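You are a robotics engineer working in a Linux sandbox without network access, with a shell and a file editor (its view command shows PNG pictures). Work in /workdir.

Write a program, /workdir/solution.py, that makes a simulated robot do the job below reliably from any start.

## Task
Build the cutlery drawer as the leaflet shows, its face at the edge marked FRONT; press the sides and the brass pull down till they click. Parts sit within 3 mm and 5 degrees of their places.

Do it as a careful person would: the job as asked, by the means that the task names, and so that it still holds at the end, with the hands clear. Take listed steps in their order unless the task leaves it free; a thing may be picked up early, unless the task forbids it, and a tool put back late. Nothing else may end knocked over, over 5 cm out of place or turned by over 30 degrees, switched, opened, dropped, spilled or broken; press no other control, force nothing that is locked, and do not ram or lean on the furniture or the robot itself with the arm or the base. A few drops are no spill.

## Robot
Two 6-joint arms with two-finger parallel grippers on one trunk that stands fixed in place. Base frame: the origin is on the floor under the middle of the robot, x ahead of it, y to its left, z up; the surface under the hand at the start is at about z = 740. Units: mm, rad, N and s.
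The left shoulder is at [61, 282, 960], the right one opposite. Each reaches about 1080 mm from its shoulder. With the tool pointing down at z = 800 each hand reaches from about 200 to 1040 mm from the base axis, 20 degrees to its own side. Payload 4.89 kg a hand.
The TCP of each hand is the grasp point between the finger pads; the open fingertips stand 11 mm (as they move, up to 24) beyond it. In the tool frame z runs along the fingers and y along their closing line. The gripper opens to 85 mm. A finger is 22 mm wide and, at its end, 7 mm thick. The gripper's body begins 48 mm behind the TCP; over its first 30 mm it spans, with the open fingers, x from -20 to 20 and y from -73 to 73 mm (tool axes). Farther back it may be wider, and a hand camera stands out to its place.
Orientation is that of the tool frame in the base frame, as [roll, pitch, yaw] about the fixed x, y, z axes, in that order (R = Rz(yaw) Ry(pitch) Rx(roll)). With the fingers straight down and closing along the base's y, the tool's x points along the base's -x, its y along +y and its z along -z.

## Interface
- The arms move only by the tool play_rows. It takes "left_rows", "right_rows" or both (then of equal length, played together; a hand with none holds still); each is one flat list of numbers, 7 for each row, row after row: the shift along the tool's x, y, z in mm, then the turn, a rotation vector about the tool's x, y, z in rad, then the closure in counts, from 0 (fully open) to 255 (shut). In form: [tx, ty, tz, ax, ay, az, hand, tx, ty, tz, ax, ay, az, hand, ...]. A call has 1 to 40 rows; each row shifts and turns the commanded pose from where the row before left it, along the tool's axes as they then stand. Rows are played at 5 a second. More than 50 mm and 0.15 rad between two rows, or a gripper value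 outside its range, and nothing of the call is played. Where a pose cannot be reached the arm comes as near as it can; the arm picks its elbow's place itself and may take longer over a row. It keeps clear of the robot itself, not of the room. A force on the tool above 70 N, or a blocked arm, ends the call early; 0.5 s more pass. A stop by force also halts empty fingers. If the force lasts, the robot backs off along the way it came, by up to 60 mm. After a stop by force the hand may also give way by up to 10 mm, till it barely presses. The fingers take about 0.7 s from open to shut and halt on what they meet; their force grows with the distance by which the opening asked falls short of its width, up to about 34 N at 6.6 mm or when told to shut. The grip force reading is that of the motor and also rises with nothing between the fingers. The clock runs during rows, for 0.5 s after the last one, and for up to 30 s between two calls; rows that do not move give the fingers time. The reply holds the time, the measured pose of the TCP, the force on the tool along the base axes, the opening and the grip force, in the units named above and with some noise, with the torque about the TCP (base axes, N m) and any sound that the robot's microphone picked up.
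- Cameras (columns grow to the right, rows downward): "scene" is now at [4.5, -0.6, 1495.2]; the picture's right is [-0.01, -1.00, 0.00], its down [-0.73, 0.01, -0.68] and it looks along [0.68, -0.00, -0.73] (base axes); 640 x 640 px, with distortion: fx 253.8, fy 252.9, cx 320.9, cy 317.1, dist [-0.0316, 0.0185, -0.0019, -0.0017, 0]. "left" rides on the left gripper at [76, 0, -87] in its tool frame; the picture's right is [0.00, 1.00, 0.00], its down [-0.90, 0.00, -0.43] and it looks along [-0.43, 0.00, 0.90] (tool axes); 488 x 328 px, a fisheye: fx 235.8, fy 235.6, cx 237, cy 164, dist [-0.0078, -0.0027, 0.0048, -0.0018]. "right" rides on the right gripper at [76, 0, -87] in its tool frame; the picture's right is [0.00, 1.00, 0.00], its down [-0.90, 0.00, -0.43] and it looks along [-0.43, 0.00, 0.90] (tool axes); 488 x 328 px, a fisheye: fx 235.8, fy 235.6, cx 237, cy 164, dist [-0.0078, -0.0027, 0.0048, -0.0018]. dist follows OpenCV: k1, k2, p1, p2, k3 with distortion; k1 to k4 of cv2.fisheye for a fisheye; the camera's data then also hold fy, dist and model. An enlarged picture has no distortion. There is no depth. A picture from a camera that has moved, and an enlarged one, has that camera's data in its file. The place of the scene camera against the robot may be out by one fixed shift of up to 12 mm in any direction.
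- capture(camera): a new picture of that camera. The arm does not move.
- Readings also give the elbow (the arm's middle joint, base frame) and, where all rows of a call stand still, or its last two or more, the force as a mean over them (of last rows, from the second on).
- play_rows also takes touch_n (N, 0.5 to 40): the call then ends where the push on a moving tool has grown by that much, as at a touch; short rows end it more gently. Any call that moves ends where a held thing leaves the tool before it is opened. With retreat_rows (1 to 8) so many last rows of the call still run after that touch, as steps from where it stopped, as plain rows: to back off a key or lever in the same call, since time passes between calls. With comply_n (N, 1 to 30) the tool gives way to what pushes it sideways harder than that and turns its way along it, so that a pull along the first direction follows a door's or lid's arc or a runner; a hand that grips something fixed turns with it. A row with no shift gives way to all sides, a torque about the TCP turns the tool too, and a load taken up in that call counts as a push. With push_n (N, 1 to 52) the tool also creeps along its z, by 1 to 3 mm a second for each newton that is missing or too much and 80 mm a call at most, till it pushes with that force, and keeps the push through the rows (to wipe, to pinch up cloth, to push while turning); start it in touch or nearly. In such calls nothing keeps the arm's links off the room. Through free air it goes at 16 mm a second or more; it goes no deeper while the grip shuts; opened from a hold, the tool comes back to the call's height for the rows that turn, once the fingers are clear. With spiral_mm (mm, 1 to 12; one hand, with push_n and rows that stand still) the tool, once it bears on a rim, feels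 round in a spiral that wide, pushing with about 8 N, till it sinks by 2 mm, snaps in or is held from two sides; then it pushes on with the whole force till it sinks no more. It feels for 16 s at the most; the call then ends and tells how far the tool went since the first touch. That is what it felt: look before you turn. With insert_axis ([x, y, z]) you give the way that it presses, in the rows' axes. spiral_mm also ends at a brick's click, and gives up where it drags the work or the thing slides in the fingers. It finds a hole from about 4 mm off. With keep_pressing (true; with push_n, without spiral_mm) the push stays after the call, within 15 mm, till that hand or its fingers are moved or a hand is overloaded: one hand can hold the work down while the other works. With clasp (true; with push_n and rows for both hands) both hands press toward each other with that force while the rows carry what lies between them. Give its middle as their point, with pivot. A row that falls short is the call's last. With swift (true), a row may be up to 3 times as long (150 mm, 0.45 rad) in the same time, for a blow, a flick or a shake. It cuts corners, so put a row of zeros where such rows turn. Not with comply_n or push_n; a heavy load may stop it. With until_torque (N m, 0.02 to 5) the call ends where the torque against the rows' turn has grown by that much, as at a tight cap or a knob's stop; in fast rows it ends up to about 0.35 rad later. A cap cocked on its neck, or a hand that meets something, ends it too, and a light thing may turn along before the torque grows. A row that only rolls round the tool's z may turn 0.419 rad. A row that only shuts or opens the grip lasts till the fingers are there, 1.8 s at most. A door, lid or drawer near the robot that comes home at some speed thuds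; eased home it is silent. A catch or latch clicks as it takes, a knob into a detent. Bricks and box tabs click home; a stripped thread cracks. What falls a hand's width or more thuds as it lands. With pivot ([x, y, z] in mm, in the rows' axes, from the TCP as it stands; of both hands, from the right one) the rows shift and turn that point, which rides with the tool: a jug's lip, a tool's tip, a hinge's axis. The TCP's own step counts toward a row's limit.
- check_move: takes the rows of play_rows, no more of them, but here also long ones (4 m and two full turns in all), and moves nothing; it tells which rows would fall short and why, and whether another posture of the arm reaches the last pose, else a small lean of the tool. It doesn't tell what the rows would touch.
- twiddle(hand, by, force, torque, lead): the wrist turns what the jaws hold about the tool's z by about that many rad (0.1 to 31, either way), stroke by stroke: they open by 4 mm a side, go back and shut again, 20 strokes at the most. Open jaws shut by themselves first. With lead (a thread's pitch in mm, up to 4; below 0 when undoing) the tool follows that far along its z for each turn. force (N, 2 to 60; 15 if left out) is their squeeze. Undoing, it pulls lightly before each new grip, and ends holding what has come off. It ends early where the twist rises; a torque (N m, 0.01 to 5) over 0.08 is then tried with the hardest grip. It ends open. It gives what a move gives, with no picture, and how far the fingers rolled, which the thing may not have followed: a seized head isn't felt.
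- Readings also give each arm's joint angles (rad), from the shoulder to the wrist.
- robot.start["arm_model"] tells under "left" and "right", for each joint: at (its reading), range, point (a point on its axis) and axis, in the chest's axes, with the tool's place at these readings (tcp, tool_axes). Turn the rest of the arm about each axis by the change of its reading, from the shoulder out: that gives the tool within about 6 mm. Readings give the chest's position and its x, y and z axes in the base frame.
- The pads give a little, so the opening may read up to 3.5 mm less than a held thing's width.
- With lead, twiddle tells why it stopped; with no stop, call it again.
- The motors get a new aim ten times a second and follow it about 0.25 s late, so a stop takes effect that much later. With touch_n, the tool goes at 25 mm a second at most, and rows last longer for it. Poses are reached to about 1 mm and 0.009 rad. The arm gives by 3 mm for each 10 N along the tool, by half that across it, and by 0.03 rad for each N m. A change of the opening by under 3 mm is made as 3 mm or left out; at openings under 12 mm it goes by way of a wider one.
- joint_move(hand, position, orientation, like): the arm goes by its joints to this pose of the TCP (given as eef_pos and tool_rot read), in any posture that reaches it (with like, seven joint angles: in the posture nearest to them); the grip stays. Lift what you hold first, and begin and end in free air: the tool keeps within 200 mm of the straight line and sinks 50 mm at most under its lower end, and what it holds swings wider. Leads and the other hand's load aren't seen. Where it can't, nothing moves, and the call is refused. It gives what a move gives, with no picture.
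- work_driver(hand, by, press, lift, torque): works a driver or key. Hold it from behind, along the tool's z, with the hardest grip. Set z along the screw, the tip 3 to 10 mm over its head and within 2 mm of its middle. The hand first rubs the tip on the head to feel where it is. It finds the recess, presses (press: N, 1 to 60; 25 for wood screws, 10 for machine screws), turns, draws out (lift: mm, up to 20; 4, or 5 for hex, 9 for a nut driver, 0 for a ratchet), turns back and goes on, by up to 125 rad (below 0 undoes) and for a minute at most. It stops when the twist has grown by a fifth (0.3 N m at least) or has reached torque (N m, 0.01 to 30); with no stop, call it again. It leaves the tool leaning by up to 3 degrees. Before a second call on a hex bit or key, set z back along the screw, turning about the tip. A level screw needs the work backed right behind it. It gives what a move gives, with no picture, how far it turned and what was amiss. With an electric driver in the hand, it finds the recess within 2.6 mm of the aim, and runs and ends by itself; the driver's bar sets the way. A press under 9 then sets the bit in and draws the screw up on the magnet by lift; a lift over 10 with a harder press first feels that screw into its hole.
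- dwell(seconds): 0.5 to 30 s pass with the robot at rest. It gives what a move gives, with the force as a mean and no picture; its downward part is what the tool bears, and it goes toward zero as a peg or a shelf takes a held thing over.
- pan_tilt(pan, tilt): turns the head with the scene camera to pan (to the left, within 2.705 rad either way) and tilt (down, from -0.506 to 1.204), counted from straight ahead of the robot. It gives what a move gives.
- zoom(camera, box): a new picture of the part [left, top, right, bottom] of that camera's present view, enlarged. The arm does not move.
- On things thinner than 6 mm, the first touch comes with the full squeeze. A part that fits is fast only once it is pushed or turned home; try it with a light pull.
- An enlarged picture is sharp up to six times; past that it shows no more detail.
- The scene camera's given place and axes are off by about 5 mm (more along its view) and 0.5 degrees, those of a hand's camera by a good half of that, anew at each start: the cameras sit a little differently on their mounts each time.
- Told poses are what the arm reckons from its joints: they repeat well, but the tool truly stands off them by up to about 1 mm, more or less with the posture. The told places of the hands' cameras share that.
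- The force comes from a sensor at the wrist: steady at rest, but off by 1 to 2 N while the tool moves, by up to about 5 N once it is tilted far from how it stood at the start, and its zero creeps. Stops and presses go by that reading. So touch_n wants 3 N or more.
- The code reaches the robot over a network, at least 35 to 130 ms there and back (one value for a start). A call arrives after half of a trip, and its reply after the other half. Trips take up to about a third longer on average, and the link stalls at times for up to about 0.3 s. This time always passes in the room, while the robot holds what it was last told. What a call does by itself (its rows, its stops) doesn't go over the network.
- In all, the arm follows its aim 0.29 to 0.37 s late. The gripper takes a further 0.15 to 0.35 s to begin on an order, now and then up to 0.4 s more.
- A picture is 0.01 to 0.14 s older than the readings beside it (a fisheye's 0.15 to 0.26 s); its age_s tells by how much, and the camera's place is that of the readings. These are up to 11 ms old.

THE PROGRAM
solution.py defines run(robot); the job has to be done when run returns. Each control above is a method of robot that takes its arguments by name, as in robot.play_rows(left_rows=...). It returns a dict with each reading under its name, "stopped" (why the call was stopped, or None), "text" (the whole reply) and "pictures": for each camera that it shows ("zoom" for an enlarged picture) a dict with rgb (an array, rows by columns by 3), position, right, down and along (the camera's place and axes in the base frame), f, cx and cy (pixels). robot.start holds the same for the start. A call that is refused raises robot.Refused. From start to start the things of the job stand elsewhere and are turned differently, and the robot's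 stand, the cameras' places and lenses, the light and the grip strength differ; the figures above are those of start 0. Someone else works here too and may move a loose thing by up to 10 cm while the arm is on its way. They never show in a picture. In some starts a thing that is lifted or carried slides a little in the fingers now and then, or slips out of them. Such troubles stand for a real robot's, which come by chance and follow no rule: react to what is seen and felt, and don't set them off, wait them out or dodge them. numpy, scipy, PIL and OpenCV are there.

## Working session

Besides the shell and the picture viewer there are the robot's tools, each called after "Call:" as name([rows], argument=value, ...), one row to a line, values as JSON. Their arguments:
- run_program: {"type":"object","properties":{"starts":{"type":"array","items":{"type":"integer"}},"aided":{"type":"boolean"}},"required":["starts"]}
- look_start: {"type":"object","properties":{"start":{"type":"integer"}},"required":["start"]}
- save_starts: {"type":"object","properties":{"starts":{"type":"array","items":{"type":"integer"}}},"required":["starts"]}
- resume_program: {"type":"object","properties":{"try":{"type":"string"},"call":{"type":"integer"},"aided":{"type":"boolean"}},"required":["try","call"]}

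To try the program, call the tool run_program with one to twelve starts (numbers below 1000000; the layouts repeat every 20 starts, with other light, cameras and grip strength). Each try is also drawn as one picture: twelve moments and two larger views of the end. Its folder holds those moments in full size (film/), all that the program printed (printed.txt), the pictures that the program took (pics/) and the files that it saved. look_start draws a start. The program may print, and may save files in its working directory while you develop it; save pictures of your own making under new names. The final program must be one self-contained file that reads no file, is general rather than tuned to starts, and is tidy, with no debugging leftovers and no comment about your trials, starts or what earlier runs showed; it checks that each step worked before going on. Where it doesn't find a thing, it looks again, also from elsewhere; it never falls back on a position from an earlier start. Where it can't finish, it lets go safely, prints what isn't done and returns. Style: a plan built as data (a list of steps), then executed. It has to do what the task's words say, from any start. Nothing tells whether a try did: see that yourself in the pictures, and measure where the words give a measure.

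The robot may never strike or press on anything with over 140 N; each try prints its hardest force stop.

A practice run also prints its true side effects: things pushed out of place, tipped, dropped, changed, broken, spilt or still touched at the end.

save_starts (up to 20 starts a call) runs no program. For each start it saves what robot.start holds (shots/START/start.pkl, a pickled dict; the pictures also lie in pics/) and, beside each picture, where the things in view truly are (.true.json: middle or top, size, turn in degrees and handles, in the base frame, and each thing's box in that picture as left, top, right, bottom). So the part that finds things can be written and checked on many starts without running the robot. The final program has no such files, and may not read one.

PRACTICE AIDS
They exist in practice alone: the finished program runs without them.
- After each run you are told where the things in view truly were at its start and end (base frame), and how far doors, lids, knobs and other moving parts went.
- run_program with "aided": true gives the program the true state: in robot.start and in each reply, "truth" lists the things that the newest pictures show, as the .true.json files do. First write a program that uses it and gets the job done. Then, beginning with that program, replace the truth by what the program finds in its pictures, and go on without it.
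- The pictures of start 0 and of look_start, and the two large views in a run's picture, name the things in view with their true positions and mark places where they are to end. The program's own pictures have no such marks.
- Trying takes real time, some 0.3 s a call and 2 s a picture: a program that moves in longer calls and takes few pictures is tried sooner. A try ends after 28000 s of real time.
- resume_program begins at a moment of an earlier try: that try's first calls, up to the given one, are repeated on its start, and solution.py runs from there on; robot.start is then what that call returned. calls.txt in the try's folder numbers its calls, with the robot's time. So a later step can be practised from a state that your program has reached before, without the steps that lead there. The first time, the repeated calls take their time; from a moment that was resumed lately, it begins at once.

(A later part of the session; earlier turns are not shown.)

```bash
cd /workdir && cat src/50_arm.py src/60_world.py src/75_cell.py
```

```text
# ---------------------------------------------------------------------------------------------
# The arms
# ---------------------------------------------------------------------------------------------

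FULL_OPENING = 85.0
POINT_DOWN = np.diag([-1.0, 1.0, -1.0, 1.0])
CAMERA_MOUNT = shift(76, 0, -87) @ spin(Y, -0.445)
TURN_LIMIT = 3.02
LINK_WIDTHS = np.array([120.0, 115.0, 95.0, 90.0, 90.0, 85.0])
JOINT_CAPS = np.array([60.0, 57.0, 47.0, 45.0, 45.0, 0.0])


def tip_reach(opening):
    """How far the fingertips stand beyond the TCP."""
    return 24.0 - 57.0 * (1 - np.sqrt(1 - ((opening / 2 - 6.5) / 57.0) ** 2))


@lru_cache(maxsize=None)
def gripper_boxes(opening):
    """The gripper with its camera, in the tool frame; the first four boxes are the fingers."""
    pad, tip = opening / 2, tip_reach(opening)
    knuckle = 57 + 5 * opening / FULL_OPENING, -63 - 24 * opening / FULL_OPENING
    layers = [(11, pad, pad + 7.5, tip - 38, tip),
              (11, pad + 3, pad + 13, tip - 38, tip - 10),
              (14, pad, pad + 21, tip - 45, tip - 38),
              (14, pad, pad + 31.5, tip - 57, tip - 45),
              (19, 7 + pad / 4, pad + 20, -60, tip - 50),
              (20, 0, knuckle[0] + 7, -95, -56)]
    spans = [(-x, x, side * y0, side * y1, z0, z1)
             for x, y0, y1, z0, z1 in layers for side in (-1, 1)]
    couplers = Boxes.bars([(0, side * (pad + 25.5), tip - 51) for side in (-1, 1)],
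                          [(0, side * knuckle[0], knuckle[1]) for side in (-1, 1)], 13, 22)
    body = Boxes.spans(*spans, (-19, 19, -36, 36, -62, -51), (-30, 30, -42, 42, -88, -64),
                       (-40, 40, -44, 44, -200, -88), (-58, -30, -18, 18, -126, -79))
    camera = Boxes.spans((-13, 13, -16, 16, -30, -1), (-48, -13, -7, 7, -24, -11))
    return body + couplers + camera.at(CAMERA_MOUNT)


def look_down(place, yaw=0.0):
    return shift(*place) @ spin(Z, yaw) @ POINT_DOWN


@dataclass
class Posture:
    """How an arm stands: its reach to spare, its last joint's angle and its links' ends."""
    spare: float
    turn: float
    links: np.ndarray

    @property
    def feasible(self):
        return self.spare > -2 and abs(self.turn) < TURN_LIMIT

    @property
    def easy(self):
        """Whether there is room left for corrections."""
        return self.spare > 4 and abs(self.turn) < TURN_LIMIT - 0.05

    @property
    def strain(self):
        return max(0, 30 - self.spare) / 25 + 10 * max(0, abs(self.turn) - TURN_LIMIT + 0.2)

    def boxes(self, overhangs=0.0):
        """The links, each longer at both ends by its overhang."""
        more = unit(np.diff(self.links, axis=0)) * np.reshape(overhangs, (-1, 1))
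        return Boxes.bars(self.links[:-1] - more, self.links[1:] + more, LINK_WIDTHS, LINK_WIDTHS,
                          X + 0.3 * Y)


class Arm:
    """One arm: its kinematics, its moves and its load, whose pose in the tool frame is the hold."""

    def __init__(self, link, side):
        self.link, self.side = link, side
        self.sign = 1.0 if side == "left" else -1.0
        model = link.readings["arm_model"][side]
        points, across = np.array(model["point"]), unit(np.array(model["axis"][1]))
        in_plane = points - np.outer((points - points[0]) @ across, across)
        tool_z = np.array(model["tool_axes"])[2]
        wrist_axis = np.array(model["axis"][5])
        wrist = points[5] + wrist_axis * ((points[6] - points[5]) @ wrist_axis)
        self.base = np.array(link.readings["chest position"]) + points[0]
        self.upper = np.linalg.norm(in_plane[3] - in_plane[1])
        self.fore = np.linalg.norm(in_plane[4] - in_plane[3])
        self.offset = (wrist - points[0]) @ across
        self.wrist_length = abs((wrist - points[4]) @ wrist_axis)
        self.tool_length = abs((model["tcp"] - wrist) @ tool_z)
        self.aim, self.closure = self.pose, 0
        self.load, self.hold, self.grasp = None, None, None

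    @property
    def pose(self):
        pose = shift(*self.link.readings[f"{self.side}_eef_pos"])
        angles = self.link.readings[f"{self.side}_tool_rot"]
        pose[:3, :3] = Rotation.from_euler("xyz", angles).as_matrix()
        return pose

    @property
    def opening(self):
        return self.link.readings[f"{self.side}_gripper_width"]

    @property
    def force(self):
        return np.array(self.link.readings[f"{self.side}_force"])

    def boxes(self, overhangs=0.0):
        gripper = gripper_boxes(round(self.opening)).at(self.pose)
        return gripper + self.posture(self.pose).boxes(overhangs)

    def moving(self):
        """The boxes of the gripper and its load, in the tool frame."""
        gripper = gripper_boxes(round(self.opening))
        return gripper + self.load.shape.boxes.at(self.hold) if self.load else gripper

    def posture(self, pose):
        """The elbow-up posture that gives this pose."""
        wrist = pose[:3, 3] - self.tool_length * pose[:3, 2] - self.base
        radius = max(np.hypot(*wrist[:2]), 200.0)
        azimuth = np.arctan2(wrist[1], wrist[0]) - np.arcsin(self.offset / radius)
        ahead = np.array([np.cos(azimuth), np.sin(azimuth), 0.0])
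        across = np.array([-ahead[1], ahead[0], 0.0])
        tool_ahead, tool_up = pose[:3, 2] @ ahead, pose[2, 2]
        bend = np.hypot(tool_ahead, tool_up)
        wrist_axis = (tool_ahead * Z - tool_up * ahead) / max(bend, 1e-6)
        end = wrist - self.wrist_length * wrist_axis - self.offset * across
        span = np.linalg.norm(end)
        spare = min(self.upper + self.fore - 4 - span, span - 260, 400 * (bend - 0.45))
        cosine = (span ** 2 + self.upper ** 2 - self.fore ** 2) / (2 * span * self.upper)
        rise = np.arctan2(end[2], end @ ahead) + np.arccos(np.clip(cosine, -1, 1))
        elbow = self.upper * (np.cos(rise) * ahead + np.sin(rise) * Z)
        inside = self.offset * across
        links = self.base + np.array([inside, elbow + inside, elbow, end, end + inside, wrist,
                                      wrist + 140 * pose[:3, 2]])
        turn = np.arctan2(wrist_axis @ pose[:3, 1], -wrist_axis @ pose[:3, 0])
        return Posture(spare, turn, links)

    def way(self, start, goal, step=45.0, turn_step=0.13):
        """Poses on the straight way to the goal; the wrist turns round the side it has room on."""
        axis = np.cross(start[:3, 2], goal[:3, 2])
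        swing = unit(axis) * np.arctan2(np.linalg.norm(axis), start[:3, 2] @ goal[:3, 2])
        twist = heading(inverse(make_pose(turn=swing) @ start) @ goal)
        by_joint = self.posture(goal).turn - self.posture(start).turn
        twist += 2 * np.pi * round((by_joint - twist) / (2 * np.pi))
        travel = goal[:3, 3] - start[:3, 3]
        count = int(max(1, np.ceil(np.linalg.norm(travel) / step),
                        np.ceil(np.hypot(twist, np.linalg.norm(swing)) / turn_step)))
        return [moved_to(make_pose(turn=swing * t) @ start @ spin(Z, twist * t),
                         start[:3, 3] + travel * t) for t in np.arange(1, count + 1) / count]

    def rows(self, poses):
        """The rows that lead through the poses, with the aim that each one leaves."""
        rows, aims, aim = [], [], self.aim
        for pose in poses:
            step = difference(pose, aim)
            step = np.r_[step[:3].round(1), step[3:].round(4)]
            aim = aim @ make_pose(step[:3], step[3:])
            rows.append([*map(float, step), self.closure])
            aims.append(aim)
        return rows, aims

    def play(self, poses, **options):
        """Move through the poses; returns why the move was stopped, or None."""
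        for first in range(0, len(poses), 40):
            rows, aims = self.rows(poses[first:first + 40])
            reply = self.link.call("play_rows", **{f"{self.side}_rows": sum(rows, [])}, **options)
            self.aim = self.pose if reply["stopped"] or "push_n" in options else aims[-1]
            if self.load:
                self.follow_load(reply["stopped"] or "")
            if reply["stopped"]:
                return reply["stopped"]
        return None

    def follow_load(self, stop):
        self.load.pose = self.pose @ self.hold
        if "left the tool" in stop or self.opening < self.grasp.width - 4.5:
            part, self.load = self.load, None
            part.lose()
            raise Setback(f"the {part.name} slipped out of the {self.side} hand")

    def move(self, *goals, step=45.0):
        """Go through free air, on straight ways through the goals, and come to rest at the last."""
        poses = [self.aim]
        for goal in goals:
            poses += self.way(poses[-1], goal, step)
        for _ in range(3):
            stopped = self.play(poses[1:] + poses[-1:])
            if stopped:
                raise Setback(f"the {self.side} hand was stopped: {stopped}")
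            astray = np.abs(difference(self.pose, goals[-1]))
            if astray[:3].max() < 1.0 and astray[3:].max() < 0.009:
                return
            self.aim = self.pose
            poses = [self.aim, *self.way(self.aim, goals[-1])]
        if astray[:3].max() > 6:
            raise Setback(f"the {self.side} hand fell short of its goal")

    def touch(self, goal, force):
        """Go slowly toward the goal; returns whether something was met on the way."""
        return self.play(self.way(self.aim, goal, 4.0), touch_n=force) is not None

    def set_opening(self, opening):
        closure = int(round(255 * (1 - np.clip(opening / FULL_OPENING, 0, 1))))
        if closure != self.closure:
            self.closure = closure
            self.play([self.aim])


class Link:
    """The line to the robot; it keeps the newest readings, and counts the catches that hold."""

    def __init__(self, robot):
        self.robot = robot
        self.readings = dict(robot.start)
        self.latched, self.popped = 0, False

    def call(self, control, **arguments):
        try:
            reply = getattr(self.robot, control)(**arguments)
        except self.robot.Refused as refusal:
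            raise Setback(f"{control} was refused: {refusal}") from refusal
        self.readings.update(reply)
        heard = reply["text"].partition("heard:")[2].partition("\n")[0]
        self.latched += heard.count("snap") + heard.count("click") - heard.count("pop")
        self.popped |= "pop" in heard
        return reply


# ---------------------------------------------------------------------------------------------
# What is known of the things on the table
# ---------------------------------------------------------------------------------------------

RACK_FLOOR, RACK_HEIGHT = 10.0, 22.0


def seat(name, x, y, foot=12.0, yaw=0.0):
    """A part's pose in the bottom's frame: x to the right, y away from the edge marked FRONT."""
    return shift(x, y, foot - 6 + SHAPES[name].half[2]) @ spin(Z, yaw)


@dataclass(eq=False)
class Part:
    """A thing with its pose, None while that isn't known, and its seat once it is built in."""
    name: str
    pose: np.ndarray = None
    seat: np.ndarray = None
    last_pose: np.ndarray = None

    @property
    def shape(self):
        return SHAPES[self.name]

    def boxes(self):
        return self.shape.boxes.at(self.pose)

    def lose(self):
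        self.last_pose, self.pose, self.seat = self.pose, None, None


def joined(boxes):
    return sum(boxes, Boxes())


def upright(shape, pose):
    """Of the poses that leave the shape alike, the one whose z points most upward."""
    return max((pose @ turn for turn in shape.symmetries), key=lambda alike: round(alike[2, 2], 1))


def squared(pose):
    """The pose, turned so that the axis that is nearest to the upright is truly upright."""
    axis = pose[:3, np.abs(pose[2, :3]).argmax()]
    turn = np.cross(axis * np.sign(axis[2]), Z)
    return moved_to(spin(unit(turn), np.arcsin(np.linalg.norm(turn))) @ pose, pose[:3, 3])


def nearest_alike(shape, pose, other):
    """Of the poses that leave the shape alike, the one nearest to the other."""
    likes = (pose @ turn for turn in shape.symmetries)
    return min(likes, key=lambda alike: apart(shape, alike, other))


def apart(shape, pose, other):
    """How far the shape's corners move, at the most, from one pose to the other."""
    corners = shape.hull.corners()[0]
    return np.linalg.norm(carry(pose, corners) - carry(other, corners), axis=1).max()


def rack_slot(shape, pose):
    """The piece of rack under a part that stands in one."""
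    foot = pose[2, 3] - shape.half[2] - TABLE
    if abs(pose[2, 2]) < 0.999 or abs(foot - RACK_FLOOR) > 3.5 or shape.half[1] > 10:
        return Boxes()
    length, width = min(shape.half[0] + 5, 66), shape.half[1] + 8
    slot = Boxes.spans((-length, length, -width, width, 0, RACK_HEIGHT))
    return slot.at(shift(*pose[:2, 3], TABLE) @ spin(Z, heading(pose)))


class World:
    """The parts, the leaflet, the racks and the table's extent."""

    def __init__(self, names):
        self.bottom, self.leaflet = Part("bottom", seat=np.eye(4)), Part("leaflet")
        self.parts = [self.bottom] + [Part(name) for name in names]
        self.racks, self.drawer_doubted = Boxes(), False
        self.table = np.array([[400.0, -650.0], [1300.0, 650.0]])

    @property
    def built(self):
        return [part for part in self.parts if part.seat is not None]

    @property
    def loose(self):
        return [part for part in self.parts if part.seat is None and part.pose is not None]

    def next_part(self, name):
        """A part of this name that isn't built in yet."""
        return next(part for part in self.parts if part.name == name and part.seat is None)

    def solids(self, without=()):
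        """The boxes of the parts and the leaflet."""
        boxes = joined(part.boxes() for part in self.parts
                       if part.pose is not None and part not in without)
        if self.leaflet.pose is None or self.leaflet in without:
            return boxes
        foot = self.leaflet.pose @ shift(z=-self.leaflet.shape.half[2])
        prop = Boxes.spans((-215, 215, 80, 220, 0, 110)).at(
            shift(*foot[:3, 3]) @ spin(Z, heading(foot)))
        return boxes + self.leaflet.boxes().grown(10) + prop

    def edges(self, without=()):
        return sum((part.shape.edges.at(part.pose) for part in self.parts
                    if part.pose is not None and part not in without), self.bottom.shape.edges[:0])

    def obstacles(self, without=()):
        return self.solids(without) + self.racks

    def racked(self, part):
        slot = rack_slot(part.shape, part.pose)
        return len(slot) > 0 and slot.grown(-6).gap(self.racks) < 0

    def on_table(self, boxes, margin):
        return within(self.table + [[margin], [-margin]], boxes.corners()).all()

    def settled(self, shape, pose):
        """The pose, set squarely on the table or in a rack if it nearly is, and never too low."""
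        square, corners = squared(pose), shape.boxes.at(pose).corners()
        rests = [shift(z=TABLE + floor - shape.hull.at(square).lowest()) @ square
                 for floor in (0, RACK_FLOOR)]
        rest = min(rests, key=lambda rest: apart(shape, rest, pose))
        if apart(shape, rest, pose) < 5.5:
            return rest
        return shift(z=np.max(TABLE - corners[within(self.table, corners), 2], initial=0)) @ pose

    def accept(self, part, finding, least):
        """Note a finding that scores well enough; returns whether the part's pose is known."""
        if finding and finding.score >= least:
            part.pose = upright(part.shape, self.settled(part.shape, finding.pose))
        return part.pose is not None

    def around(self, place, distance):
        """The region of the table that lies round a place."""
        return np.clip(place[:2] + [[-distance], [distance]], *self.table)

    def set_drawer(self, pose):
        for part in self.built:
            part.pose = pose @ part.seat

    def drawer(self):
        """The bottom and what is built on it, as one shape without the edges in its joints."""
        shape = copy.copy(self.bottom.shape)
        solids = [part.shape.boxes.at(part.seat) for part in self.built]
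        shape.boxes, shape.edges = joined(solids), shape.edges[:0]
        for index, part in enumerate(self.built):
            edges = part.shape.edges.at(part.seat)
            others = joined(solids[:index] + solids[index + 1:]).grown(1.5)
            shape.edges += edges[~others.contain(edges.points)]
        return shape

    def imagined(self):
        """A copy to try plans in."""
        other = copy.copy(self)
        other.parts = [copy.copy(part) for part in self.parts]
        other.bottom = other.parts[0]
        return other


# ---------------------------------------------------------------------------------------------
# The robot in its surroundings
# ---------------------------------------------------------------------------------------------

HAND_MOUNT = (1.8, 1.8, 4.5, 0.004, 0.004, 0.004)
SCENE_MOUNT = (10.0, 10.0, 12.0, 0.01, 0.01, 0.01)
HAND_DRIFT = (0.4, 0.5, 0.7, 0.002, 0.002, 0.0015)
SCENE_DRIFT = (1.5, 1.5, 2.0, 0.0005, 0.0005, 0.002)
REST_PLACE = np.array([420.0, 680.0, 1030.0])


def surroundings(place, radius):
    return place + radius * np.array([X, -X, Y, -Y])


class Cell:
    """The arms, the cameras and what is known of the table."""

    def __init__(self, robot, names):
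        self.link, self.world = Link(robot), World(names)
        self.arms = [Arm(self.link, side) for side in HANDS]
        self.mounts = {side: Estimate(np.eye(4), HAND_MOUNT) for side in HANDS}
        self.mounts["scene"] = Estimate(np.eye(4), SCENE_MOUNT)
        self.first_pictures = {}
        self.overview = self.picture(robot.start["pictures"]["scene"], "scene")

    @property
    def clicked(self):
        """Whether a part that isn't counted as built in yet has clicked home."""
        return self.link.latched > sum(bool(part.shape.catches) for part in self.world.built)

    def other(self, arm):
        return self.arms[1 - self.arms.index(arm)]

    def picture(self, data, camera):
        arms = joined(arm.boxes(JOINT_CAPS) for arm in self.arms)
        picture = Picture(data, self.mounts[camera], arms, self.first_pictures.get(camera))
        self.first_pictures.setdefault(camera, picture)
        return picture

    def capture(self, arm):
        reply = self.link.call("capture", camera=arm.side)
        return self.picture(reply["pictures"][arm.side], arm.side)

    def zoom(self, camera, view, points):
        """An enlarged picture of the part of the camera's view that shows the points."""
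        pixels = view.project(points)
        low, high = pixels.min(0), pixels.max(0)
        size = np.clip((high - low).max() + 6, view.size.max() / 7, view.size.min())
        corner = np.clip((low + high - size) / 2, 0, view.size - size)
        box = [int(value) for value in (*corner, *(corner + size))]
        reply = self.link.call("zoom", camera=camera, box=box)
        return self.picture(reply["pictures"]["zoom"], camera)

    def from_afar(self, place, radius):
        """The scene camera's picture of what lies within the radius of a place."""
        return self.zoom("scene", self.overview, surroundings(place, radius))

    def close_ups(self, arm, part, from_afar=()):
        """The hand's picture of the part, enlarged too if that is small.  Where the scene camera's
        picture of some parts is added, both cameras get mounts that may be fitted to agree."""
        pictures = [self.capture(arm)]
        corners = part.shape.hull.at(part.pose).grown(12).corners()[0]
        if np.ptp(pictures[0].project(corners), axis=0).max() < 220:
            pictures.append(self.zoom(arm.side, pictures[0], corners))
        if from_afar:
            mount = Estimate(self.mounts[arm.side].pose, HAND_DRIFT)
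            for picture in pictures:
                picture.mount = mount
            corners = joined(each.boxes() for each in from_afar).grown(15).corners()
            pictures.append(self.zoom("scene", self.overview, corners.reshape(-1, 3)))
            pictures[-1].mount = Estimate(self.mounts["scene"].pose, SCENE_DRIFT)
        return pictures

    def route(self, arm, goal):
        obstacles = self.world.obstacles(without=[arm.load]) + self.other(arm).boxes()
        return plan_route(arm, goal, obstacles)

    def travel(self, arm, goal):
        """Move the arm, with its load, clear of all that is known."""
        route = self.route(arm, goal)
        if route is None:
            raise Setback(f"the {arm.side} hand has no clear way")
        arm.move(*route)

    def rest(self, arm):
        """Take the arm out of the way."""
        pose = look_down(REST_PLACE * (1, arm.sign, 1))
        if np.linalg.norm(arm.pose[:3, 3] - pose[:3, 3]) > 20:
            self.travel(arm, pose)

    def engage(self, arm):
        """Leave the table to this arm."""
        self.rest(self.other(arm))

    def view(self, arm, target, distance, turn=0.0):
        """A picture of the target by the arm's camera, or None if the arm can't get there."""
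        pose = viewpoint(arm, target, distance, turn, self.world.obstacles(without=[arm.load]))
        if pose is None or self.other(arm).load:
            return None
        self.engage(arm)
        route = self.route(arm, pose)
        if route is None:
            return None
        arm.move(*route)
        if not arm.load:
            arm.set_opening(FULL_OPENING)
        return self.capture(arm)

    def nearest(self, place):
        """The arms, first the one that is at work or else nearer to the place."""
        return sorted(self.arms, key=lambda arm: (not arm.load, np.linalg.norm(arm.base - place)))
```

```bash
cd /workdir && cat src/70_planning.py
```

```text
# ---------------------------------------------------------------------------------------------
# Planning of grasps, ways and places
# ---------------------------------------------------------------------------------------------

WIDEST_GRASP = 70.0
GRASP_DEPTHS = (32.0, 24.0, 17.0, 13.5)
GRASP_TILTS = (0.0, -0.17, 0.17, -0.35, 0.35, -0.52, 0.52, -0.7, 0.7)
GRASP_OFFSETS = (0.0, -20.0, 20.0, -40.0, 40.0, -70.0, 70.0)
LEAST_SLOPE, GOOD_SLOPE = 0.3, 0.7
TRAVEL_MARGIN = 20.0


@dataclass
class Grasp:
    """The tool's pose in the part's frame, the width held and the opening to come with."""
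    tool: np.ndarray
    width: float
    opening: int
    cost: float


@lru_cache(maxsize=None)
def grasps(name, axis, sign):
    """The grasps that come at the shape along one of its axes, the firmest first."""
    shape, found = SHAPES[name], []
    inward = sign * np.eye(3)[axis]
    for centre, half in zip(shape.holds.centres, shape.holds.halves):
        deepest = 2 * half[axis] - 2
        depths = sorted({min(depth, deepest) for depth in GRASP_DEPTHS})
        for closing, flip in itertools.product({0, 1, 2} - {axis}, (1, -1)):
            width, across = 2 * half[closing], flip * np.eye(3)[closing]
            along = np.cross(across, inward)
            frame = np.eye(4)
            frame[:3] = np.column_stack([along, across, inward, centre - half[axis] * inward])
            for depth, tilt, offset in itertools.product(depths, GRASP_TILTS, GRASP_OFFSETS):
                if width > WIDEST_GRASP or abs(offset) > max(abs(half @ along) - 25, 0):
                    continue
                tip = shift(offset + depth / 2 * np.tan(tilt), 0, depth - 11 * abs(np.sin(tilt)))
                tool = frame @ tip @ spin(Y, tilt) @ shift(z=-tip_reach(width))
                cost = (6 * abs(tilt) + abs(offset + centre @ along) / 14
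                        + abs(centre @ across) / 20 + (depths[-1] - depth) / 7)
                found.append(Grasp(tool, width, int(width + (18 if width > 15 else 14)), cost))
                found.append(Grasp(tool, width, int(width + 8), cost + 1.5))
    return sorted(found, key=lambda grasp: grasp.cost)


def grasps_from_above(part):
    """The grasps along those of the part's axes that slope enough, the firmest first."""
    found = (grasps(part.name, axis, -np.sign(slope))
             for axis, slope in enumerate(part.pose[2, :3]) if abs(slope) > LEAST_SLOPE)
    return sorted(sum(found, []), key=lambda grasp: grasp.cost)


def raised(pose, height):
    return shift(z=height) @ pose


def clearance(boxes, obstacles):
    return min(boxes.gap(obstacles), boxes.lowest() - TABLE)


def free_height(boxes, obstacles, margin):
    """How far the boxes have to rise to be clear of the obstacles."""
    return next((height for height in np.arange(margin, 200.0, 2.0)
                 if boxes.at(shift(z=height)).gap(obstacles) >= margin), 200.0)


def holder(arms, part):
    return next((arm for arm in arms if arm.load is part), None)


class Spot:
    """A pose at which a part is to be taken or let go, with the obstacles there."""

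    def __init__(self, shape, pose, obstacles):
        self.pose, self.own, self.obstacles = pose, shape.boxes.at(pose), obstacles
        self.lift = free_height(self.own, obstacles, 6.0) + 12
        self.least_slope = GOOD_SLOPE if np.abs(pose[2, :3]).max() > 0.97 else LEAST_SLOPE

    def cost(self, arm, grasp):
        """What it costs the arm to use this grasp here; infinite if it can't."""
        tool, strain = self.pose @ grasp.tool, 0.0
        slope = -tool[2, 2]
        for pose in (tool, raised(tool, self.lift), tool @ shift(z=-60)):
            posture = arm.posture(pose)
            strain = max(strain, posture.strain)
            if slope < self.least_slope or not posture.easy:
                return np.inf
        gripper, links = gripper_boxes(grasp.opening), arm.posture(tool).boxes().grown(12)
        fingers = (gripper + gripper_boxes(round(grasp.width))).at(tool)
        if gripper.at(tool).gap(self.own) < 1 or (fingers + links).lowest() < TABLE + 1:
            return np.inf
        hand = joined(gripper.at(tool @ shift(z=-back)) for back in (0, 20, 45))
        room = (hand + links).gap(self.obstacles, 6.0)
        if room < 1.2:
            return np.inf
        return strain + max(0, 6 - room) / 2 + 25 * max(0, GOOD_SLOPE - slope)


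@dataclass
class Transfer:
    """Which arm holds a part, how, and the pose at which it takes it or lets go of it."""
    arm: Arm
    grasp: Grasp
    goal: np.ndarray
    cost: float


def ways_to_hold(arms, obstacles, part):
    """The ways to take the part where it is, the firmest first; or the way it is held."""
    arm = holder(arms, part)
    if arm:
        yield Transfer(arm, replace(arm.grasp, tool=inverse(arm.hold), cost=0.0), part.pose, 0.0)
        return
    spot = Spot(part.shape, part.pose, obstacles)
    for grasp, arm in itertools.product(grasps_from_above(part), arms):
        cost = grasp.cost + spot.cost(arm, grasp)
        if np.isfinite(cost):
            yield Transfer(arm, grasp, part.pose, cost)


def ways_to_seat(arms, obstacles, name, goal):
    """The ways to hold a part at its goal, or at a pose that is alike."""
    for turn in SHAPES[name].symmetries:
        yield from ways_to_hold(arms, obstacles, Part(name, goal @ turn))


def plan_transfer(arms, world, part, goal, holds=None):
    """The best way to take the part to the goal, or to a pose that is alike; or None."""
    obstacles = world.obstacles(without=[part])
    spots = [Spot(part.shape, goal @ turn, obstacles) for turn in part.shape.symmetries]
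    best = Transfer(None, None, None, np.inf)
    for hold in ways_to_hold(arms, obstacles, part) if holds is None else holds:
        arm, grasp = hold.arm, hold.grasp
        if grasp.cost > best.cost:
            break
        for spot in spots:
            turns = [arm.posture(pose @ grasp.tool).turn for pose in (part.pose, spot.pose)]
            cost = hold.cost + spot.cost(arm, grasp) + 0.15 * abs(turns[1] - turns[0])
            if cost < best.cost:
                best = Transfer(arm, grasp, spot.pose, cost)
    return best if best.arm else None


def varied(holds, count):
    """The best of the holds, but only one for each place and slant of a hand."""
    chosen = {}
    for hold in sorted(holds, key=lambda hold: hold.cost):
        tool = hold.grasp.tool
        mark = *np.rint(tool[:3, :3].ravel() * 2), *np.rint(tool[:3, 3] @ tool[:3, :2] / 15)
        chosen.setdefault((hold.arm.side, *mark), hold)
    return list(chosen.values())[:count]


def plan_meeting(world, part, giver, taker):
    """A pose of the part above the table at which both hands can hold it; None if there is none."""
    tools = giver.grasp.tool, taker.grasp.tool
    across = unit(carry(tools[1], -240 * Z) - carry(tools[0], -240 * Z))
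    down = tools[0][:3, 2] + tools[1][:3, 2] - 0.1 * tools[0][:3, 0]
    ahead = unit(np.cross(down, across))
    frame = np.eye(4)
    frame[:3, :3] = np.column_stack([ahead, across, np.cross(ahead, across)])
    facing = spin(Z, np.pi * (giver.arm.sign > 0)) @ inverse(frame)
    obstacles = world.obstacles(without=[part])
    leans = sorted(itertools.product((0, -0.4, 0.4), (0, -0.4, 0.4), (0, -0.4, 0.4, -0.8, 0.8)),
                   key=np.linalg.norm)
    for height, lean, ahead in itertools.product((140, 190, 250), leans, (170, 90)):
        pose = make_pose((world.table[0, 0] + ahead, 0, TABLE + height), lean) @ facing
        sides = []
        for hold in (giver, taker):
            poses = [pose @ hold.grasp.tool @ shift(z=-back) for back in (0, 110)]
            postures = [hold.arm.posture(tool) for tool in poses]
            if all(posture.easy and posture.strain < 0.5 for posture in postures):
                sides.append((joined(gripper_boxes(hold.grasp.opening).at(tool) for tool in poses),
                              joined(posture.boxes() for posture in postures)))
        if len(sides) == 2 and sides[0][1].gap(sides[1][1]) > 30 and clearance(
                joined([*sides[0], *sides[1], part.shape.boxes.at(pose)]), obstacles) > 30:
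            return pose
    return None


def plan_handover(arms, world, part, goal):
    """How one hand takes the part, where it passes it on, and how the other seats it; or None."""
    obstacles = world.obstacles(without=[part])
    pairs = itertools.product(varied(ways_to_hold(arms, obstacles, part), 60),
                              varied(ways_to_seat(arms, obstacles, part.name, goal), 60))
    tried = 0
    for giver, taker in sorted(pairs, key=lambda pair: pair[0].cost + pair[1].cost):
        hands = (joined(gripper_boxes(hold.grasp.opening).at(hold.grasp.tool @ shift(z=-back))
                        for back in (0, 25, 50)) for hold in (giver, taker))
        if giver.arm is not taker.arm and tried < 30 and Boxes.gap(*hands, 13.0) > 12:
            meeting, tried = plan_meeting(world, part, giver, taker), tried + 1
            if meeting is not None:
                return giver, meeting, taker
    return None


def finished_drawer(steps):
    return SHAPES["bottom"].boxes + joined(SHAPES[step.part].boxes.at(step.seat) for step in steps)


def reach_to_spare(arm, name, pose, lift):
    """The arm's spare reach with the tool pointing down at the part's top, lifted."""
    return arm.posture(look_down(pose[:3, 3] + (SHAPES[name].half[2] + lift) * Z)).spare


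def swept(boxes, start, goal):
    """The boxes at several points of a straight push from the start to the goal."""
    return joined(boxes.at(moved_to(start, place))
                  for place in np.linspace(start[:3, 3], goal[:3, 3], 5))


def in_the_way(world, site, steps):
    """The loose parts that would hinder the bottom's way to the site or the work there."""
    path = swept(world.bottom.shape.boxes, world.bottom.pose, site)
    drawer = finished_drawer(steps).at(site)
    return [part for part in world.loose if not world.racked(part)
            and (part.boxes().gap(path) < 12 or part.boxes().gap(drawer, 80) < 50)]


def room_to_build(world, site, steps):
    """How far the finished drawer would stay from the racks and the leaflet."""
    return finished_drawer(steps).at(site).gap(world.obstacles(without=world.parts))


def rehearse(arms, world, site, steps):
    """The cost of all transfers with the bottom at the site."""
    world, total = world.imagined(), 0.0
    for part in in_the_way(world, site, steps):
        part.pose = None
    world.set_drawer(site)
    for step in steps:
        part, goal = world.next_part(step.part), site @ step.seat
        if not any(ways_to_seat(arms, world.obstacles(without=[part]), part.name, goal)):
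            total += 100
        elif part.pose is not None:
            transfer = plan_transfer(arms, world, part, goal)
            total += min(transfer.cost if transfer else np.inf, 20 if world.racked(part) else 8)
        part.pose, part.seat = goal, step.seat
    return total


def plan_site(arms, world, steps):
    """Where on the table the arms can best build the drawer."""
    start, finished, bottom = world.bottom.pose, finished_drawer(steps), world.bottom.shape.boxes
    movable = [part for part in world.loose if not world.racked(part)]
    fixed = world.obstacles(without=[world.bottom, *movable])
    room = min(bottom.at(start).gap(fixed) - 2, 10)
    fetchers = {part.name: [arm for arm in arms if reach_to_spare(arm, part.name, part.pose, 0) > 0]
                for part in world.loose if part not in movable}
    options = []
    for dx, dy in itertools.product(range(0, -300, -12), range(-120, 121, 20)):
        site = shift(dx, dy) @ start
        overhang = world.table[0, 0] - bottom.at(site).corners()[..., 0].min()
        if (dx or dy) and (overhang > 15 or swept(bottom, start, site).gap(fixed) < room):
            continue
        spares = np.array([max(reach_to_spare(arm, step.part, site @ step.seat, 70)
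                               for arm in fetchers.get(step.part) or arms) for step in steps])
        cost = (np.sum(np.maximum(25 - spares, 0) ** 2) / 600 + max(0, overhang + 10) / 12
                + max(0, 40 - finished.at(site).gap(fixed)) / 8 + np.hypot(dx, dy) / 100
                + max(0, 16 - room_to_build(world, site, steps))
                + 2 * bool(dx or dy) + 3 * len(in_the_way(world, site, steps)))
        options.append((cost, site))
    options.sort(key=lambda option: option[0])
    best, least = start, np.inf
    for cost, site in options[:40:2]:
        if cost > options[0][0] + (least - 20) / 4 + 1:
            break
        total = cost + rehearse(arms, world, site, steps)
        if total < least:
            best, least = site, total
    return best


def plan_parking(arms, world, part, keep_clear, onward=None):
    """A transfer that sets the part down, as it stands, at a free spot; if an onward goal is
    given, at one from which it can be taken there."""
    obstacles = world.obstacles(without=[part])
    holds = varied(ways_to_hold(arms, obstacles, part), 40)
    holds.sort(key=lambda hold: hold.grasp.cost)
    arm = holder(arms, part)
    rest = moved_to(squared(POINT_DOWN @ arm.hold if arm else part.pose), (0, 0, 0))
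    rest = spin(Z, heading(part.pose) - heading(rest)) @ rest
    rest = raised(rest, TABLE - part.shape.boxes.at(rest).lowest())
    topples = part.shape.hull.at(rest).lowest() > TABLE + 1
    seatings = holds if onward is None else list(ways_to_seat(arms, obstacles, part.name, onward))
    if not holds or not seatings or (topples and onward is not None):
        return None
    bases = [np.array([arm.base[:2] for arm in {way.arm for way in ways}])
             for ways in (holds, seatings)]
    spots = []
    for x, y in itertools.product(range(440, 960, 25), range(-700, 701, 35)):
        remoteness = max(np.linalg.norm(group - (x, y), axis=1).min() for group in bases)
        cost = np.linalg.norm(part.pose[:2, 3] - (x, y)) + 2 * max(0, remoteness - 750)
        if remoteness < 950:
            spots += [(cost + 30 * abs(turn), x, y, turn) for turn in np.arange(-3, 5) * np.pi / 4]

    def leads_on(pose):
        holds_there = ways_to_hold(arms, obstacles, Part(part.name, pose))
        return plan_transfer(arms, world, part, onward, holds_there) is not None

    taken = obstacles + keep_clear
    for margin in (65.0, 40.0, 25.0):
        poses = (shift(x, y) @ spin(Z, turn) @ rest for _, x, y, turn in sorted(spots))
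        free = (pose for pose in poses for boxes in [part.shape.hull.at(pose)]
                if world.on_table(boxes, 25) and boxes.gap(taken, margin) == margin)
        for pose in itertools.islice(free, 0, 180, 3):
            transfer = plan_transfer(arms, world, part, pose, holds)
            if transfer and (onward is None or leads_on(transfer.goal)):
                return transfer
    return None


def toward_base(arm, place):
    return unit((arm.base - place) * (1, 1, 0))


def leaning_out(arm, place, lean, turn, aside=0.0):
    """The tool at a place, pointing down but for leans away from the arm's base and aside."""
    outward = -toward_base(arm, place)
    tool = look_down((0, 0, 0), np.arctan2(outward[1], outward[0]) + turn)
    return moved_to(make_pose(turn=lean * np.cross(outward, Z) + aside * outward) @ tool, place)


def viewpoint(arm, target, distance, turn, obstacles):
    """A pose of the tool, well above the table, from which its camera looks at the target."""
    moving = arm.moving() if arm.load else gripper_boxes(FULL_OPENING)
    for lean in np.arange(0, 0.85, 0.05):
        pose = leaning_out(arm, target, lean, turn)
        pose = moved_to(pose, 2 * target - carry(pose @ CAMERA_MOUNT, distance * Z))
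        pose = raised(pose, max(0, TABLE + 138 - moving.at(pose).lowest()))
        if arm.posture(pose).easy and moving.at(pose).gap(obstacles) > 25:
            return pose
    return None


def plan_fingertip(arms, places, obstacles):
    """An arm and a pose that sets its shut fingertips on the first of the places, with room to
    carry them on to the others; None if there is none."""
    options = []
    for arm, lean, aside, turn in itertools.product(
            arms, np.arange(7) / 10, (0, -0.3, 0.3), np.arange(-4, 5) / 2):
        pose = leaning_out(arm, places[0], lean, turn, aside) @ shift(z=-tip_reach(0))
        poses = [shift(*(place - places[0])) @ pose for place in places]
        postures = [arm.posture(raised(pose, height)) for pose in poses for height in (-15, 30)]
        if all(posture.easy for posture in postures):
            hand = joined(gripper_boxes(0).at(raised(pose, 8)) for pose in poses)
            room = (hand + postures[0].boxes().grown(8)).gap(obstacles, 6.0)
            cost = (8 * np.hypot(lean, aside) + max(posture.strain for posture in postures) - room
                    + 0.1 * abs(postures[0].turn - arm.posture(arm.pose).turn)
                    + np.linalg.norm(arm.pose[:3, 3] - places[0]) / 400)
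            options += [(cost, arm, pose)] if room > 0 else []
    return min(options, key=lambda option: option[0])[1:] if options else None


def top_of(part):
    """The middle of the part's upper face."""
    return part.pose[:3, 3] + part.shape.half[np.abs(part.pose[2, :3]).argmax()] * Z


def plan_drag(arms, world, part):
    """A shift over the table that brings a part to where it is easier to take; or None."""
    obstacles, boxes, options = world.obstacles(without=[part]), part.shape.hull, []
    room = min(part.boxes().gap(obstacles) - 1, 12)

    def cost_at(pose):
        holds = ways_to_hold(arms, obstacles.grown(8), Part(part.name, pose))
        return min((hold.cost for hold in itertools.islice(holds, 8)), default=np.inf)

    for angle, length in itertools.product(np.arange(12) * np.pi / 6, (50, 90, 140)):
        way = length * spin(Z, angle)[:3, 0]
        goal = shift(*way) @ part.pose
        path = swept(boxes, part.pose, goal)
        if world.on_table(boxes.at(goal), 25) and path.gap(obstacles) >= room:
            options.append((cost_at(goal) + length / 100, way))
    top, present = top_of(part), cost_at(part.pose)
    return next((way for cost, way in sorted(options, key=lambda option: option[0])
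                 if cost < present and plan_fingertip(arms, [top, top + way], obstacles)), None)


def within_reach(arm, pose):
    """The pose, drawn toward the arm's base till the arm reaches it."""
    for distance in range(0, 400, 10):
        nearer = shift(*(distance * toward_base(arm, pose[:3, 3]))) @ pose
        if arm.posture(nearer).spare > 8:
            return nearer
    return pose


def plan_route(arm, goal, obstacles):
    """Poses to go through to the goal, low but clear of the obstacles; None if there are none."""
    start, moving = arm.aim, arm.moving()
    ends = [(end[:3, 3], max(clearance(moving.at(end), obstacles), 0)) for end in (start, goal)]

    def free(pose):
        posture = arm.posture(pose)
        wanted = min(gap - 1 + max(0, np.linalg.norm(pose[:3, 3] - place) - 60) / 4
                     for place, gap in ends)
        return (posture.feasible and posture.boxes().gap(obstacles) > 10
                and clearance(moving.at(pose), obstacles) >= min(wanted, TRAVEL_MARGIN))

    def passable(corners):
        ways = (arm.way(first, second, 25.0, 0.12) for first, second in zip(corners, corners[1:]))
        return all(free(pose) for way in ways for pose in way)

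    def routes():
        yield [goal]
        heights = np.arange(min(start[2, 3], goal[2, 3]), 1150, 12.0)
        overheads = [[within_reach(arm, raised(end, max(0, height - end[2, 3])))
                      for end in (start, goal)] for height in heights]
        for first, last in overheads:
            way = arm.way(first, last)
            middle = way[len(way) // 2]
            yield [first, last, goal]
            yield [first, shift(*(100 * toward_base(arm, middle[:3, 3]))) @ middle, last, goal]
        random = np.random.default_rng(0)
        for first, last in random.choice(overheads + [[start, goal]], 150):
            turned, moved = random.choice([first, *arm.way(first, last)], 2)
            detour = moved_to(turned, moved[:3, 3] + random.uniform((-200, -200, 0), 200))
            yield [first, detour, last, goal]

    return next((corners for corners in routes() if passable([start, *corners])), None)
```

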